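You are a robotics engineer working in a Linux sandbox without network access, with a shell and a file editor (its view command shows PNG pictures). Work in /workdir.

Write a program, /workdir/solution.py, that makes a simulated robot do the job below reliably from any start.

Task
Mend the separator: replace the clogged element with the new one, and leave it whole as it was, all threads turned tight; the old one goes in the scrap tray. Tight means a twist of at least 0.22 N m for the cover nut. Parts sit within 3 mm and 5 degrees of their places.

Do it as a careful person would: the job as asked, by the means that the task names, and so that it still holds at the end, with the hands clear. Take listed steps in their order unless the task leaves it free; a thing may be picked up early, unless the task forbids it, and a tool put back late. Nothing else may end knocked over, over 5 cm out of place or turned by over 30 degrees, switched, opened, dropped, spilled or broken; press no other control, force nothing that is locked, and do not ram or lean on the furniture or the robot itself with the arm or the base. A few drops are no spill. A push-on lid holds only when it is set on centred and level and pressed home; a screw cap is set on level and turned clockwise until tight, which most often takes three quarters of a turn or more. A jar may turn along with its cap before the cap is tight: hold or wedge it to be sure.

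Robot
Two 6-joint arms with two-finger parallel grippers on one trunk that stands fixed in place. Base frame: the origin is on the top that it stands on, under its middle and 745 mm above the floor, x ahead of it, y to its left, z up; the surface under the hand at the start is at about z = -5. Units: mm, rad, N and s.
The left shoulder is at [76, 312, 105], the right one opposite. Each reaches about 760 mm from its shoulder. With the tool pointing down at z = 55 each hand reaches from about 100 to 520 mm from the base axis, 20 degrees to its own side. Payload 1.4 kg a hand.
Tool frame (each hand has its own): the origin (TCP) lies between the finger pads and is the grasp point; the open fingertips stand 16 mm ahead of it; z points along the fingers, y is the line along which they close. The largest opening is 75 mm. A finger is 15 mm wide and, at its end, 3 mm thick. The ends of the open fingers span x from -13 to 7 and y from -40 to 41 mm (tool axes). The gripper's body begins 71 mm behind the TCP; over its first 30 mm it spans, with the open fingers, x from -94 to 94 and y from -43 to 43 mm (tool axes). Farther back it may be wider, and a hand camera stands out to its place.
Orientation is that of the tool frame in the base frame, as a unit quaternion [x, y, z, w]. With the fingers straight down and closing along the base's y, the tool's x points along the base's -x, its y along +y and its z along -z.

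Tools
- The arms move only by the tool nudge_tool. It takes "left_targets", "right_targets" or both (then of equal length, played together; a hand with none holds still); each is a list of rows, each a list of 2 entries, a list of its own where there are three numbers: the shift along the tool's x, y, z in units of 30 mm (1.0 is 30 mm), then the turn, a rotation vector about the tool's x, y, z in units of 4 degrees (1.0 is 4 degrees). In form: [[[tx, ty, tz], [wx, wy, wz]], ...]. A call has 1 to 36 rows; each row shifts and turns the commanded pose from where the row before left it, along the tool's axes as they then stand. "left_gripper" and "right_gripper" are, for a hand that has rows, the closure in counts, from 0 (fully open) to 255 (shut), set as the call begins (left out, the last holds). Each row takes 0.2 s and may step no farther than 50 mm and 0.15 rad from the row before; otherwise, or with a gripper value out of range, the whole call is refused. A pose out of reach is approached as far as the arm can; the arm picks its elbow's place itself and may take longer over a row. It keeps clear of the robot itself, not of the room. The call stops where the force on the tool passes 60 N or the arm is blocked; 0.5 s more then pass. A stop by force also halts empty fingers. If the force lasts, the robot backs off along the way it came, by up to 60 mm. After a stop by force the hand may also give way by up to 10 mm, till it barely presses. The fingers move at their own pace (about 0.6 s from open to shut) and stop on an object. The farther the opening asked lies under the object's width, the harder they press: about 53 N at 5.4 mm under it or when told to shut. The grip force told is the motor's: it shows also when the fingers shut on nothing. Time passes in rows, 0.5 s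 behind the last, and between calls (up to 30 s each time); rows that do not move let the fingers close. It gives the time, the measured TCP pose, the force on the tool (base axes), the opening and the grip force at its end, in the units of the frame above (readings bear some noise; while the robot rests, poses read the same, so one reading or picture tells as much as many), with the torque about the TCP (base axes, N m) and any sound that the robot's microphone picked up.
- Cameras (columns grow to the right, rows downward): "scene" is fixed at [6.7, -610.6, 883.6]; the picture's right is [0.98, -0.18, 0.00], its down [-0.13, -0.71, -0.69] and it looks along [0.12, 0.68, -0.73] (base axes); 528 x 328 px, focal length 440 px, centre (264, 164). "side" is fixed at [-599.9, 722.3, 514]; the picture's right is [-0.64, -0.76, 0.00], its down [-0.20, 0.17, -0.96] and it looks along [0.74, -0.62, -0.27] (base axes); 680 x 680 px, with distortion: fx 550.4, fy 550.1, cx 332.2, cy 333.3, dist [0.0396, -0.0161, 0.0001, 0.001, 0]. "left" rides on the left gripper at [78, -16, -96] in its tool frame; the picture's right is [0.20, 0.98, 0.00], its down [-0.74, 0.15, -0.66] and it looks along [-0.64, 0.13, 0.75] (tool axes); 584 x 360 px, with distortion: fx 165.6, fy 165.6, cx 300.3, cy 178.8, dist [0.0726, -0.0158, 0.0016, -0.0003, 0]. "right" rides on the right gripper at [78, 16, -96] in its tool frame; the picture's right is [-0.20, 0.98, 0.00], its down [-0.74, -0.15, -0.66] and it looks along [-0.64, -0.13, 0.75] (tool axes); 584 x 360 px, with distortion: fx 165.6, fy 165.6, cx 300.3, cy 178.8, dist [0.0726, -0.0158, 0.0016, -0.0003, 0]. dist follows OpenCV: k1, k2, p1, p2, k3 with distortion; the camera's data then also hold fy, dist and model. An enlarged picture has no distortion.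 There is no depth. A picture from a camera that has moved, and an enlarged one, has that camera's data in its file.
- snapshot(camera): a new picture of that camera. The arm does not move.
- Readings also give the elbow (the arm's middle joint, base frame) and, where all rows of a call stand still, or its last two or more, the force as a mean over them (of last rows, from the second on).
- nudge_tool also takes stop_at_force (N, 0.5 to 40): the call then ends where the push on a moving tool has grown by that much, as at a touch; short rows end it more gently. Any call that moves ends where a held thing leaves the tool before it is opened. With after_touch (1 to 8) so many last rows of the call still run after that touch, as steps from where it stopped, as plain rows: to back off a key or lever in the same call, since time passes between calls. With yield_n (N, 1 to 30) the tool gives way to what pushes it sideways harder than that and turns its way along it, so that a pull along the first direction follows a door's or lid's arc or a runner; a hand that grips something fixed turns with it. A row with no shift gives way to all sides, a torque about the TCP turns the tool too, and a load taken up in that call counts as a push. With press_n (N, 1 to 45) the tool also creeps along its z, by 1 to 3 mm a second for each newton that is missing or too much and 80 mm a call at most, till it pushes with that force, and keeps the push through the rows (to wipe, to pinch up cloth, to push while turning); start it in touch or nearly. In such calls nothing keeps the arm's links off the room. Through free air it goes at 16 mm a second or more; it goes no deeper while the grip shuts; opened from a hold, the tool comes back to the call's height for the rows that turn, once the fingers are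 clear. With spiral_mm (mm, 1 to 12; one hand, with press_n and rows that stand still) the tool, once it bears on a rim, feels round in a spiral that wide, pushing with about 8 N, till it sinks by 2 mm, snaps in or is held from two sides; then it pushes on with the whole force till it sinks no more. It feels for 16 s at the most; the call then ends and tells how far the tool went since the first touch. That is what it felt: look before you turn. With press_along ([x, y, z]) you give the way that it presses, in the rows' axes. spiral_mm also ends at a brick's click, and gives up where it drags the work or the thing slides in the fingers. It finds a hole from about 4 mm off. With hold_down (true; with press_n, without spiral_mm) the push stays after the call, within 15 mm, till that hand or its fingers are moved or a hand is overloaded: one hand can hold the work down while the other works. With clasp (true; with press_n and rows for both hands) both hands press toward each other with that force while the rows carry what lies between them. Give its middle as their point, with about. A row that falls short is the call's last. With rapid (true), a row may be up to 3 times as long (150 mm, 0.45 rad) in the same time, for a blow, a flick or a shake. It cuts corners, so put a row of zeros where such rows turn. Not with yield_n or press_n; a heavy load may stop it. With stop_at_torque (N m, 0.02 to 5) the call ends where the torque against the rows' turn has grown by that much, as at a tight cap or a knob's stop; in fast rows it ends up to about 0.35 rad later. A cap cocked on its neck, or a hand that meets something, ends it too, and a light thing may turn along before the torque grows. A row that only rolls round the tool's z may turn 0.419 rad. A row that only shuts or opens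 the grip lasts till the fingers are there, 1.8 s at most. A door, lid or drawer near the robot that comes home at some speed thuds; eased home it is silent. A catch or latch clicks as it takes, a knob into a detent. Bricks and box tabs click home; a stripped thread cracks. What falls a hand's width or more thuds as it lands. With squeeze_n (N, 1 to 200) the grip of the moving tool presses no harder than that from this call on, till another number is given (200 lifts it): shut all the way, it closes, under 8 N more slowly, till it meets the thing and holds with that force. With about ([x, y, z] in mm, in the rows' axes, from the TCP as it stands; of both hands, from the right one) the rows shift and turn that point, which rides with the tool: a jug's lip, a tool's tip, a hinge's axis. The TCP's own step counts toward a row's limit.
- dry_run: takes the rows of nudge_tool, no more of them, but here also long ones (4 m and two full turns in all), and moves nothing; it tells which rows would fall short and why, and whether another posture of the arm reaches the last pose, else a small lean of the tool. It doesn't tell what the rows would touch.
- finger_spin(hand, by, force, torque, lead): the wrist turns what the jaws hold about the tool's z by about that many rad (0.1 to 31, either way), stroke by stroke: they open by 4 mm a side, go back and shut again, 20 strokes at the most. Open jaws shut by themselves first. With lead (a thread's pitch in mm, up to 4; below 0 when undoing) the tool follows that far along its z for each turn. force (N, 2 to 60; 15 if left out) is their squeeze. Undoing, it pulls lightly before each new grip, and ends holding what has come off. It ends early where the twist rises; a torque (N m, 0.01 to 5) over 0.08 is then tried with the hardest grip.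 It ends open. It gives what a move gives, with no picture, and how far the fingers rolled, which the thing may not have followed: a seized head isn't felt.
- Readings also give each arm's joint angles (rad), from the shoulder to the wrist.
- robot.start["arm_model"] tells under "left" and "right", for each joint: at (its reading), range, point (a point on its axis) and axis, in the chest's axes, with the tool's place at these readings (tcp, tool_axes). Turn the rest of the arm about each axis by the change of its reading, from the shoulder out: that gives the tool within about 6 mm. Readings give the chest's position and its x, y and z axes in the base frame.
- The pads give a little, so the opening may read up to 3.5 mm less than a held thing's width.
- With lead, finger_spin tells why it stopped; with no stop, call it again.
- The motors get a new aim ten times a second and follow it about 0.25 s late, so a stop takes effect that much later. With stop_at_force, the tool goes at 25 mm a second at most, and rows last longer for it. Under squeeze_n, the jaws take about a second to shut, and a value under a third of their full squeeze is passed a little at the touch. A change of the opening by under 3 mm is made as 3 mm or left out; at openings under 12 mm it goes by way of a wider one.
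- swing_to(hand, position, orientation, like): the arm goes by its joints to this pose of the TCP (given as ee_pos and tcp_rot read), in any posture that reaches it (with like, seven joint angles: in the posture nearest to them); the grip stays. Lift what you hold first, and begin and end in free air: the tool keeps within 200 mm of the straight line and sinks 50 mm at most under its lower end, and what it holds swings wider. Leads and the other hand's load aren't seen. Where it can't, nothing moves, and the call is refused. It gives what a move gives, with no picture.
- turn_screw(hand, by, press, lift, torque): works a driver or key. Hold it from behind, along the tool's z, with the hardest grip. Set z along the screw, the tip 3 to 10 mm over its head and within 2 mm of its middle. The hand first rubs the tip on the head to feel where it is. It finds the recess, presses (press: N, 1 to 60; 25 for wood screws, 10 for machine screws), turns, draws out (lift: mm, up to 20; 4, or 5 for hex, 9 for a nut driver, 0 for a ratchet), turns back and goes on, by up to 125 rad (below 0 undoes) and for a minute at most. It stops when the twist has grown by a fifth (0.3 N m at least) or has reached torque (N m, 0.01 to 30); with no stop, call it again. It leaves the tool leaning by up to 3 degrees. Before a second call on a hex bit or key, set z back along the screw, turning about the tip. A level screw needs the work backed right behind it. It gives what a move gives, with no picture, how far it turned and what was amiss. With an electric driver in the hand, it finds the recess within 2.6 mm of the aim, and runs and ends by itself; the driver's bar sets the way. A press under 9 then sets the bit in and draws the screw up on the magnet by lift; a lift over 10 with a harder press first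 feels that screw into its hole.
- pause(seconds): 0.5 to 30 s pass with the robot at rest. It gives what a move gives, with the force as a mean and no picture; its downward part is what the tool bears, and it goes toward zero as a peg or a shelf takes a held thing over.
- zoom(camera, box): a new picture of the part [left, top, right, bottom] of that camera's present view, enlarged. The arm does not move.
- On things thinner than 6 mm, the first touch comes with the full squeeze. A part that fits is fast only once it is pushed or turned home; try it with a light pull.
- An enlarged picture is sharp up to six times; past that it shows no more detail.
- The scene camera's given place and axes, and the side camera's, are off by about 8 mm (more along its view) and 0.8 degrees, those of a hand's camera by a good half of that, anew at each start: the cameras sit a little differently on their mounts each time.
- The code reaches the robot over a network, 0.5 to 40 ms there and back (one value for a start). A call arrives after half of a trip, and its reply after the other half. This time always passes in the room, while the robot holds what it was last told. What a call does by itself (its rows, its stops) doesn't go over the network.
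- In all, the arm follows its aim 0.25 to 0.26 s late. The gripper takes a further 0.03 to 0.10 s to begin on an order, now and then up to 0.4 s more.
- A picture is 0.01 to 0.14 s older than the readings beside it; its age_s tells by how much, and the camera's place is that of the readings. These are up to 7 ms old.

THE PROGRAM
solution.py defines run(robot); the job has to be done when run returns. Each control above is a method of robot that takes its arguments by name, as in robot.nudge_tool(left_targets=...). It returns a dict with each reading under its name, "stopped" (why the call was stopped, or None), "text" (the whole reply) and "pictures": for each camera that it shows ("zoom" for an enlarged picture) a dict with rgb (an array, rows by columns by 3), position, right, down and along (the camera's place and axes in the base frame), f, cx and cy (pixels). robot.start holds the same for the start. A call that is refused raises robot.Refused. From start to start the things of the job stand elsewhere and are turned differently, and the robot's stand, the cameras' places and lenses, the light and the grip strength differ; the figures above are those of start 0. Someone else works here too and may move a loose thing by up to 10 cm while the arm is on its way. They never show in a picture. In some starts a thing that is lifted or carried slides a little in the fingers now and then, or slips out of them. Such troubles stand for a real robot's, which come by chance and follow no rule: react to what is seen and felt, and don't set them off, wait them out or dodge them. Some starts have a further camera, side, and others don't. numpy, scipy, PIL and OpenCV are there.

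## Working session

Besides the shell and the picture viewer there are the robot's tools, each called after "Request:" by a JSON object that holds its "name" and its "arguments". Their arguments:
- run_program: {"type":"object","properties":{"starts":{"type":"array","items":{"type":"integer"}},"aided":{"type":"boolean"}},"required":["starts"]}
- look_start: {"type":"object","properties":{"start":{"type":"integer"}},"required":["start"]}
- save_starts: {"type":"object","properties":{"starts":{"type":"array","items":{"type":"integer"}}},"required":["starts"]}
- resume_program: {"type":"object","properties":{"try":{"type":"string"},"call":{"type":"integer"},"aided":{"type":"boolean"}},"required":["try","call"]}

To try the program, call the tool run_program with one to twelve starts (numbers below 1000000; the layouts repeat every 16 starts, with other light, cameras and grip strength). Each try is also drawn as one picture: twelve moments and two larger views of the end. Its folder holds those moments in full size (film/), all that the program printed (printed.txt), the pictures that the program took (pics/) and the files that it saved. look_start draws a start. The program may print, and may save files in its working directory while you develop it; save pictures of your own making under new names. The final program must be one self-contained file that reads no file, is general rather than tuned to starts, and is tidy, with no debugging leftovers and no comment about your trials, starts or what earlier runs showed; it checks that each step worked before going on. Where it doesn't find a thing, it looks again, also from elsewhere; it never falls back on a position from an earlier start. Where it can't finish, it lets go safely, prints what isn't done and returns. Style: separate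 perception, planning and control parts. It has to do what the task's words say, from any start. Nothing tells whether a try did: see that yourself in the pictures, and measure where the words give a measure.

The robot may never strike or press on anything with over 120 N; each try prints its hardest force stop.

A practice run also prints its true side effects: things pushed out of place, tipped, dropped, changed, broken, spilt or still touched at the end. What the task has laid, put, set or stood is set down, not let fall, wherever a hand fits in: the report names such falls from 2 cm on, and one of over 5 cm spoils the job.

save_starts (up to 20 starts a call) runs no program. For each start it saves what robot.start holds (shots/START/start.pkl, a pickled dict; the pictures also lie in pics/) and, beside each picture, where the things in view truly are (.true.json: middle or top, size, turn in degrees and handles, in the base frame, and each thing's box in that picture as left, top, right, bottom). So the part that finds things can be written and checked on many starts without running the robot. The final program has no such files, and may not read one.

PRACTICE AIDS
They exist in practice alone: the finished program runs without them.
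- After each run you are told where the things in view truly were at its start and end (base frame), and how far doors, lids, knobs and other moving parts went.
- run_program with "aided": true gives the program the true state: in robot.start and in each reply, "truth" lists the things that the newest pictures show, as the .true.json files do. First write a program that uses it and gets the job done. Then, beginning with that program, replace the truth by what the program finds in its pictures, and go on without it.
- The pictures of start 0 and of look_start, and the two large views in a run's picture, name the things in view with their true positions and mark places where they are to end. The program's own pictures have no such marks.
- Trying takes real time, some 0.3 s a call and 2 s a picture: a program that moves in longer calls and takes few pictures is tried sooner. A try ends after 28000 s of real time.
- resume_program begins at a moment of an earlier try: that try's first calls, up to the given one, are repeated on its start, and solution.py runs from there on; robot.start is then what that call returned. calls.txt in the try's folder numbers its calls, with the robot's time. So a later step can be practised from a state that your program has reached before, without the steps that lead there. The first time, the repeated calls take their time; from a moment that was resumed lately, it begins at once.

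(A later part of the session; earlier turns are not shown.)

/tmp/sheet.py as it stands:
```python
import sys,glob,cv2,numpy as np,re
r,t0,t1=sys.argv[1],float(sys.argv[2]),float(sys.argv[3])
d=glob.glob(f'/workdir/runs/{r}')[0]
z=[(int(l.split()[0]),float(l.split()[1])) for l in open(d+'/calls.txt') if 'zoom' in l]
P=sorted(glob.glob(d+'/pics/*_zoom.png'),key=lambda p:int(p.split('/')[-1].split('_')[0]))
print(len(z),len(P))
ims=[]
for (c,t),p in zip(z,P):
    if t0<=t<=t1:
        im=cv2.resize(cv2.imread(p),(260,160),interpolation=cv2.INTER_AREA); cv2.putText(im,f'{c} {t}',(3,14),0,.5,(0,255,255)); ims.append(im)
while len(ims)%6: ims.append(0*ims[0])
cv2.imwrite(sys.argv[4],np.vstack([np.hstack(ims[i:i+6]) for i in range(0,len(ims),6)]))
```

View /workdir/v/a.png

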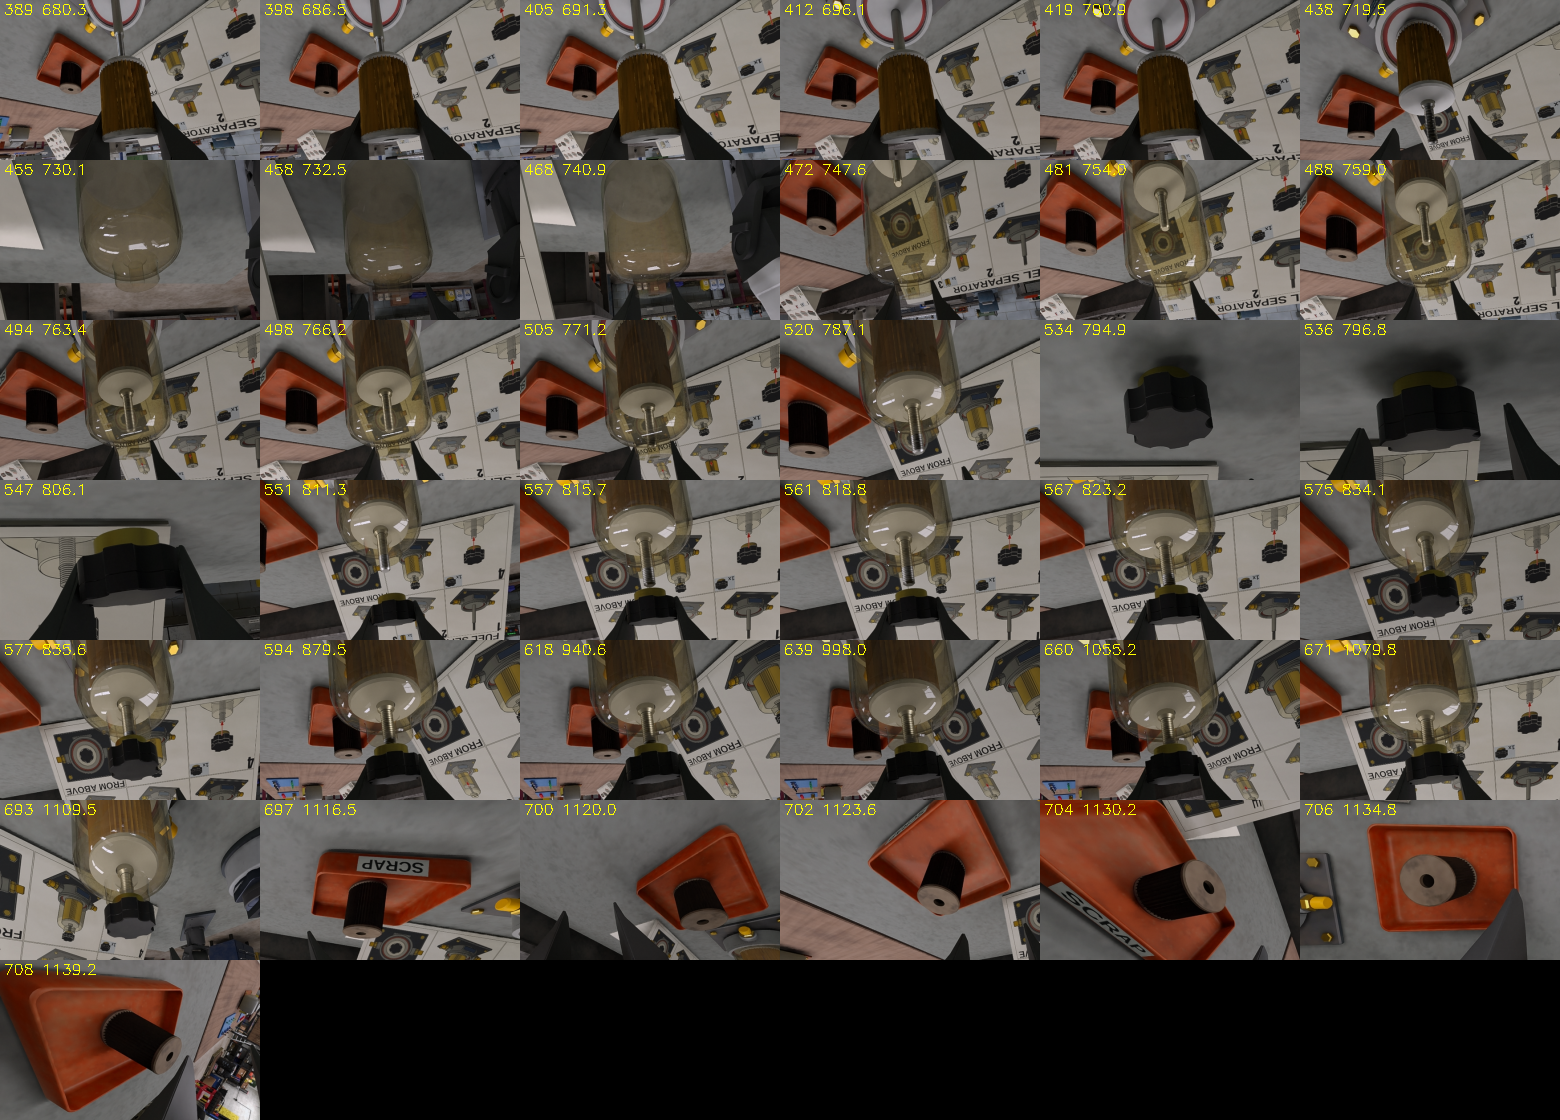

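Request:
{"name": "run_program", "arguments": {"starts": [500,501,502,503,504,505,60506,123451,734572,999997]}}

```text
start 500: the program ran to its end; ended at 957 s after 597 calls; force stops 0; side effects: none; picture: runs/038_start500/film.png
truly, at the start (base frame, mm): new element middle [63.0, -80.0, 38.0], turned -96.0 degrees; filter cover middle [182.0, 98.0, 96.0], turned -94.0 degrees; cover nut middle [182.0, 98.0, 165.0], turned -171.0 degrees; clogged element middle [182.0, 98.0, 81.0], turned -94.0 degrees; scrap top [193.0, -143.0, 1.0], turned -94.0 degrees; leaflet middle [489.0, 79.0, 129.0], turned -89.0 degrees; scrap tray middle [193.0, -143.0, 14.0], turned -94.0 degrees; click torque wrench handle middle [758.0, -358.0, 292.0], turned to -0.0 degrees (shut 0.0, open 8.0)
truly, at the end (base frame, mm): new element middle [182.0, 99.0, 81.0], turned -150.0 degrees; filter cover middle [182.0, 98.0, 96.0], turned -76.0 degrees; cover nut middle [182.0, 98.0, 164.0], turned -168.0 degrees; clogged element middle [194.0, -141.0, 42.0], turned -149.0 degrees; scrap top [193.0, -143.0, 1.0], turned -94.0 degrees; scrap tray middle [193.0, -143.0, 14.0], turned -94.0 degrees
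truly, parts that move: click torque wrench handle turns from 0 (shut) to 8 (open) degrees: -0 at the start, -0 to -0 on the way, -0 at the end; torque wrench head turns from -1 (shut) to 4 (open) degrees: 0 at the start, 0 to 0 on the way, 0 at the end
The separator is mended.

start 501: the program ran to its end; ended at 982 s after 623 calls; force stops 0; side effects: none; picture: runs/038_start501/film.png
truly, at the start (base frame, mm): new element middle [63.0, -151.0, 41.0], turned -11.0 degrees; filter cover middle [178.0, 53.0, 99.0], turned -86.0 degrees; cover nut middle [178.0, 53.0, 168.0], turned 97.0 degrees; clogged element middle [178.0, 53.0, 84.0], turned -86.0 degrees; scrap tray middle [223.0, -185.0, 17.0], turned -86.0 degrees; leaflet middle [391.0, 144.0, 133.0], turned -87.0 degrees; click torque wrench handle middle [813.0, -318.0, 295.0], turned to -0.0 degrees (shut 0.0, open 8.0)
truly, at the end (base frame, mm): new element middle [178.0, 53.0, 84.0], turned 18.0 degrees; filter cover middle [178.0, 53.0, 99.0], turned -144.0 degrees; cover nut middle [178.0, 53.0, 167.0], turned -123.0 degrees; clogged element middle [223.0, -184.0, 45.0], turned 168.0 degrees; scrap tray middle [223.0, -185.0, 17.0], turned -86.0 degrees; leaflet middle [391.0, 144.0, 133.0], turned -87.0 degrees
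truly, parts that move: click torque wrench handle turns from 0 (shut) to 8 (open) degrees: -0 at the start, -0 to -0 on the way, -0 at the end; torque wrench head turns from -1 (shut) to 4 (open) degrees: 0 at the start, 0 to 0 on the way, 0 at the end
The separator is mended.

start 502: the program ran to its end; ended at 1045 s after 672 calls; force stops 0; side effects: none; picture: runs/038_start502/film.png
truly, at the start (base frame, mm): new element middle [63.0, -140.0, 37.0], turned 92.0 degrees; filter cover middle [142.0, 41.0, 95.0], turned -79.0 degrees; cover nut middle [142.0, 41.0, 164.0], turned 17.0 degrees; clogged element middle [142.0, 41.0, 80.0], turned -79.0 degrees; scrap top [217.0, -189.0, 0.0], turned -79.0 degrees; scrap tray middle [217.0, -189.0, 14.0], turned -79.0 degrees; leaflet middle [388.0, 128.0, 129.0], turned -73.0 degrees
truly, at the end (base frame, mm): new element middle [142.0, 41.0, 80.0], turned 123.0 degrees; filter cover middle [143.0, 41.0, 95.0], turned -83.0 degrees; cover nut middle [142.0, 41.0, 163.0], turned -130.0 degrees; clogged element middle [220.0, -186.0, 41.0], turned -73.0 degrees; scrap top [217.0, -189.0, 0.0], turned -79.0 degrees; scrap tray middle [217.0, -189.0, 14.0], turned -79.0 degrees; leaflet middle [388.0, 128.0, 129.0], turned -73.0 degrees
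truly, parts that move: click torque wrench handle turns from 0 (shut) to 8 (open) degrees: -0 at the start, -0 to -0 on the way, -0 at the end; torque wrench head turns from -1 (shut) to 4 (open) degrees: 0 at the start, 0 to 0 on the way, 0 at the end
The separator is mended.

start 503: the program ran to its end; ended at 943 s after 622 calls; force stops 0; side effects: none; picture: runs/038_start503/film.png
truly, at the start (base frame, mm): new element middle [49.0, -132.0, 39.0], turned -135.0 degrees; filter cover middle [198.0, 85.0, 97.0], turned -95.0 degrees; cover nut middle [198.0, 85.0, 168.0], turned -155.0 degrees; clogged element middle [198.0, 85.0, 82.0], turned -95.0 degrees; scrap top [206.0, -156.0, 2.0], turned -95.0 degrees; leaflet middle [434.0, 96.0, 131.0], turned -93.0 degrees; scrap tray middle [206.0, -156.0, 16.0], turned -95.0 degrees; click torque wrench handle middle [767.0, -380.0, 293.0], turned to -0.0 degrees (shut 0.0, open 8.0)
truly, at the end (base frame, mm): new element middle [198.0, 86.0, 82.0], turned -116.0 degrees; filter cover middle [198.0, 86.0, 97.0], turned -100.0 degrees; cover nut middle [198.0, 85.0, 165.0], turned -113.0 degrees; clogged element middle [204.0, -155.0, 43.0], turned -84.0 degrees; scrap top [206.0, -156.0, 2.0], turned -95.0 degrees; scrap tray middle [206.0, -156.0, 16.0], turned -95.0 degrees
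truly, parts that move: click torque wrench handle turns from 0 (shut) to 8 (open) degrees: -0 at the start, -0 to -0 on the way, -0 at the end; torque wrench head turns from -1 (shut) to 4 (open) degrees: 0 at the start, 0 to 0 on the way, 0 at the end
The separator is mended.

start 504: the program ran to its end; ended at 934 s after 587 calls; force stops 0; side effects: none; picture: runs/038_start504/film.png
truly, at the start (base frame, mm): new element middle [46.0, -148.0, 37.0], turned 124.0 degrees; filter cover middle [178.0, -41.0, 95.0], turned -78.0 degrees; cover nut middle [178.0, -41.0, 165.0], turned 56.0 degrees; clogged element middle [178.0, -41.0, 80.0], turned -78.0 degrees; scrap top [255.0, -270.0, 0.0], turned -78.0 degrees; scrap tray middle [255.0, -270.0, 14.0], turned -78.0 degrees; leaflet middle [452.0, 132.0, 129.0], turned -70.0 degrees
truly, at the end (base frame, mm): new element middle [178.0, -41.0, 80.0], turned 133.0 degrees; filter cover middle [178.0, -41.0, 95.0], turned -81.0 degrees; cover nut middle [178.0, -41.0, 163.0], turned -73.0 degrees; clogged element middle [260.0, -268.0, 41.0], turned -173.0 degrees; scrap top [255.0, -270.0, 0.0], turned -78.0 degrees; scrap tray middle [255.0, -270.0, 14.0], turned -78.0 degrees; leaflet middle [452.0, 132.0, 129.0], turned -70.0 degrees
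truly, parts that move: click torque wrench handle turns from 0 (shut) to 8 (open) degrees: -0 at the start, -0 to -0 on the way, -0 at the end; torque wrench head turns from -1 (shut) to 4 (open) degrees: 0 at the start, 0 to 0 on the way, 0 at the end
The separator is mended.

start 505: the program ran to its end; ended at 945 s after 592 calls; force stops 0; side effects: none; picture: runs/038_start505/film.png
truly, at the start (base frame, mm): new element middle [57.0, -117.0, 37.0], turned 80.0 degrees; filter cover middle [180.0, 40.0, 95.0], turned -81.0 degrees; cover nut middle [180.0, 40.0, 164.0], turned -85.0 degrees; clogged element middle [180.0, 40.0, 80.0], turned -81.0 degrees; scrap top [248.0, -192.0, 0.0], turned -81.0 degrees; scrap tray middle [248.0, -192.0, 13.0], turned -81.0 degrees; leaflet middle [446.0, 131.0, 128.0], turned -68.0 degrees
truly, at the end (base frame, mm): new element middle [180.0, 41.0, 80.0], turned 18.0 degrees; filter cover middle [180.0, 40.0, 95.0], turned -71.0 degrees; cover nut middle [180.0, 40.0, 163.0], turned -156.0 degrees; clogged element middle [252.0, -189.0, 41.0], turned -138.0 degrees; scrap top [248.0, -192.0, 0.0], turned -81.0 degrees; scrap tray middle [248.0, -192.0, 13.0], turned -81.0 degrees; leaflet middle [446.0, 131.0, 128.0], turned -68.0 degrees
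truly, parts that move: click torque wrench handle turns from 0 (shut) to 8 (open) degrees: -0 at the start, -0 to -0 on the way, -0 at the end; torque wrench head turns from -1 (shut) to 4 (open) degrees: 0 at the start, 0 to 0 on the way, 0 at the end
The separator is mended.

start 60506: the program ran to its end; ended at 1144 s after 685 calls; force stops 0; side effects: none; picture: runs/038_start60506/film.png
truly, at the start (base frame, mm): new element middle [68.0, -134.0, 39.0], turned -18.0 degrees; filter cover middle [145.0, 131.0, 97.0], turned -82.0 degrees; cover nut middle [145.0, 131.0, 165.0], turned -82.0 degrees; clogged element middle [145.0, 131.0, 82.0], turned -82.0 degrees; scrap top [210.0, -103.0, 2.0], turned -82.0 degrees; leaflet middle [367.0, 373.0, 130.0], turned -76.0 degrees; scrap tray middle [210.0, -103.0, 15.0], turned -82.0 degrees
truly, at the end (base frame, mm): new element middle [145.0, 131.0, 82.0], turned 23.0 degrees; filter cover middle [145.0, 131.0, 97.0], turned -76.0 degrees; cover nut middle [145.0, 131.0, 165.0], turned -106.0 degrees; clogged element middle [211.0, -98.0, 43.0], turned -124.0 degrees; scrap top [210.0, -103.0, 2.0], turned -82.0 degrees; scrap tray middle [210.0, -103.0, 15.0], turned -82.0 degrees; leaflet middle [367.0, 373.0, 130.0], turned -76.0 degrees
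truly, parts that move: click torque wrench handle turns from 0 (shut) to 8 (open) degrees: -0 at the start, -0 to -0 on the way, -0 at the end; torque wrench head turns from -1 (shut) to 4 (open) degrees: 0 at the start, 0 to 0 on the way, 0 at the end
Setback: stopped in row 1 (right hand): the held thing left the tool; the commanded pose is now the measured one
The separator is mended.

start 123451: the program ran to its end; ended at 1256 s after 717 calls; force stops 0; side effects: none; picture: runs/038_start123451/film.png
truly, at the start (base frame, mm): new element middle [239.0, -359.0, 32.0], turned 144.0 degrees; filter cover middle [204.0, -165.0, 90.0], turned -50.0 degrees; cover nut middle [204.0, -165.0, 158.0], turned -50.0 degrees; clogged element middle [204.0, -165.0, 75.0], turned -50.0 degrees; scrap top [381.0, -330.0, -5.0], turned -50.0 degrees; scrap tray middle [381.0, -330.0, 9.0], turned -50.0 degrees; leaflet middle [380.0, 2.0, 124.0], turned -54.0 degrees; steel spacer bar middle [805.0, 427.0, 157.0], turned 130.0 degrees
truly, at the end (base frame, mm): new element middle [205.0, -165.0, 75.0], turned 117.0 degrees; filter cover middle [205.0, -165.0, 90.0], turned -46.0 degrees; cover nut middle [204.0, -165.0, 158.0], turned -107.0 degrees; clogged element middle [382.0, -331.0, 36.0], turned -1.0 degrees; scrap top [381.0, -330.0, -5.0], turned -50.0 degrees; scrap tray middle [381.0, -330.0, 9.0], turned -50.0 degrees; leaflet middle [380.0, 2.0, 124.0], turned -54.0 degrees
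truly, parts that move: torque wrench head turns from -1 (shut) to 4 (open) degrees: 0 at the start, 0 to 0 on the way, 0 at the end
Setback: the cover nut is not where it should be
The separator is mended.

start 734572: the program ran to its end; ended at 917 s after 593 calls; force stops 0; side effects: none; picture: runs/038_start734572/film.png
truly, at the start (base frame, mm): new element middle [-1.0, -112.0, 37.0], turned 100.0 degrees; filter cover middle [196.0, 76.0, 95.0], turned -98.0 degrees; cover nut middle [196.0, 76.0, 166.0], turned -120.0 degrees; clogged element middle [196.0, 76.0, 80.0], turned -98.0 degrees; leaflet middle [468.0, 61.0, 128.0], turned -107.0 degrees; scrap tray middle [194.0, -166.0, 13.0], turned -98.0 degrees; click torque wrench handle middle [746.0, -413.0, 291.0], turned to -0.0 degrees (shut 0.0, open 8.0); torque wrench head middle [779.0, -168.0, 291.0], turned to 0.0 degrees (shut -1.0, open 4.0)
truly, at the end (base frame, mm): new element middle [197.0, 76.0, 80.0], turned 93.0 degrees; filter cover middle [197.0, 75.0, 95.0], turned -95.0 degrees; cover nut middle [196.0, 76.0, 163.0], turned -90.0 degrees; clogged element middle [195.0, -165.0, 41.0], turned -155.0 degrees; scrap top [194.0, -166.0, 0.0], turned -98.0 degrees; scrap tray middle [194.0, -166.0, 13.0], turned -98.0 degrees
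truly, parts that move: click torque wrench handle turns from 0 (shut) to 8 (open) degrees: -0 at the start, -0 to -0 on the way, -0 at the end; torque wrench head turns from -1 (shut) to 4 (open) degrees: 0 at the start, 0 to 0 on the way, 0 at the end
The separator is mended.

start 999997: the program ran to its end; ended at 959 s after 603 calls; force stops 0; side effects: none; picture: runs/038_start999997/film.png
truly, at the start (base frame, mm): new element middle [25.0, -95.0, 40.0], turned 99.0 degrees; filter cover middle [166.0, -26.0, 98.0], turned -82.0 degrees; cover nut middle [166.0, -26.0, 168.0], turned -111.0 degrees; clogged element middle [166.0, -26.0, 83.0], turned -82.0 degrees; scrap top [231.0, -258.0, 3.0], turned -82.0 degrees; scrap tray middle [231.0, -258.0, 17.0], turned -82.0 degrees; leaflet middle [428.0, 103.0, 132.0], turned -86.0 degrees
truly, at the end (base frame, mm): new element middle [166.0, -25.0, 83.0], turned 91.0 degrees; filter cover middle [166.0, -25.0, 98.0], turned -89.0 degrees; cover nut middle [166.0, -26.0, 166.0], turned -114.0 degrees; clogged element middle [234.0, -257.0, 44.0], turned -176.0 degrees; scrap top [231.0, -258.0, 3.0], turned -82.0 degrees; scrap tray middle [231.0, -258.0, 17.0], turned -82.0 degrees; leaflet middle [428.0, 103.0, 132.0], turned -86.0 degrees; click torque wrench handle middle [830.0, -341.0, 294.0], turned to -0.0 degrees (shut 0.0, open 8.0); torque wrench head middle [793.0, -98.0, 294.0], turned to 0.0 degrees (shut -1.0, open 4.0)
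truly, parts that move: click torque wrench handle turns from 0 (shut) to 8 (open) degrees: -0 at the start, -0 to -0 on the way, -0 at the end; torque wrench head turns from -1 (shut) to 4 (open) degrees: 0 at the start, 0 to 0 on the way, 0 at the end
The separator is mended.
```

```bash
cd /workdir; for s in 60506 123451; do grep zoom runs/038_start$s/calls.txt | awk '{printf "%d ",$2}'; echo; done; python /tmp/sheet.py 038_start60506 340 640 v/b1.png; python /tmp/sheet.py 038_start123451 640 730 v/b2.png; python -c "
import cv2,numpy as np
cv2.imwrite('v/a.png',cv2.resize(np.vstack([cv2.imread(f'v/b{i}.png') for i in (1,2)]),None,fx=.8,fy=.8,interpolation=cv2.INTER_AREA))"; cmp solution.py good_v7.py && cmp solution.py runs/038_start500/solution.py && echo same; grep -n -i -E "start [0-9]|trial|debug|todo|layout|earlier run|import " solution.py; grep -n "print(" solution.py
```

```text
13 19 25 28 35 42 48 53 56 61 64 71 74 76 118 119 121 122 126 127 131 132 136 137 142 142 147 148 171 193 250 307 367 391 395 403 413 424 426 448 455 462 481 485 493 505 512 525 551 558 561 573 574 590 597 606 615 616 634 639 651 651 656 657 669 674 680 685 689 694 713 722 723 732 740 746 751 755 760 765 770 784 797 799 807 815 822 824 828 840 842 890 951 1012 1072 1099 1111 1115 1122 1126 1132 1136 
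15 21 27 30 37 44 49 55 58 63 66 73 76 78 113 114 123 124 134 134 137 138 143 144 147 148 150 151 172 191 245 300 356 411 415 422 433 441 443 459 467 479 491 493 509 515 527 528 531 533 544 549 554 559 562 567 587 598 600 610 618 624 628 633 638 654 663 675 686 697 715 721 728 732 766 778 789 818 821 826 836 839 844 862 863 872 879 884 888 901 903 950 1012 1073 1135 1169 1196 1207 1217 1227 1232 1238 1249 
102 102
103 103
same
10:import contextlib
11:import itertools
12:from dataclasses import dataclass, field, replace
14:import cv2
15:import numpy as np
16:from scipy.spatial import ConvexHull
17:from scipy.spatial.transform import Rotation
2163:                print(f"Setback: {trouble}")
2182:        print(f"Stopped: {trouble}")
2183:    print("Not done: " + "; ".join(job.undone()) if job.undone() else "The separator is mended.")
```

View /workdir/v/a.png

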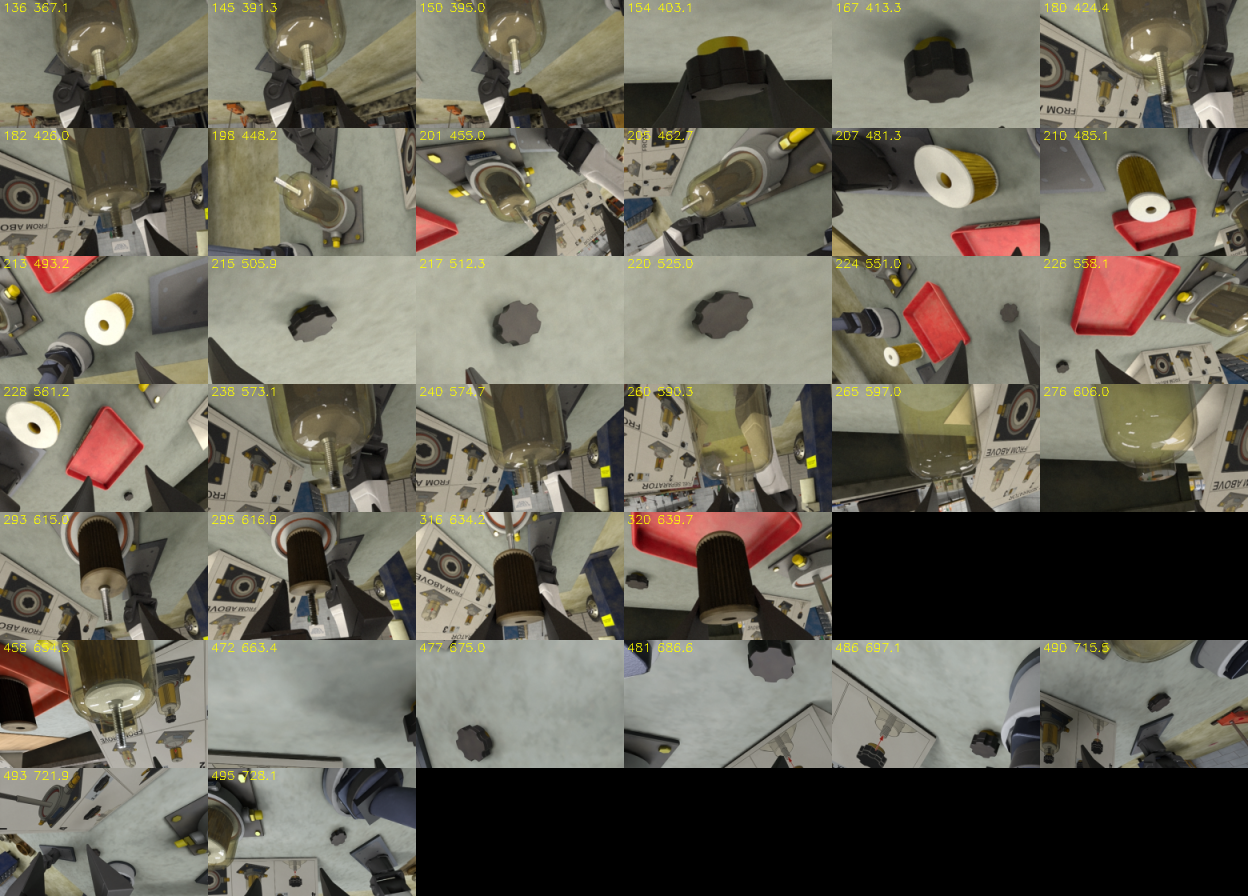

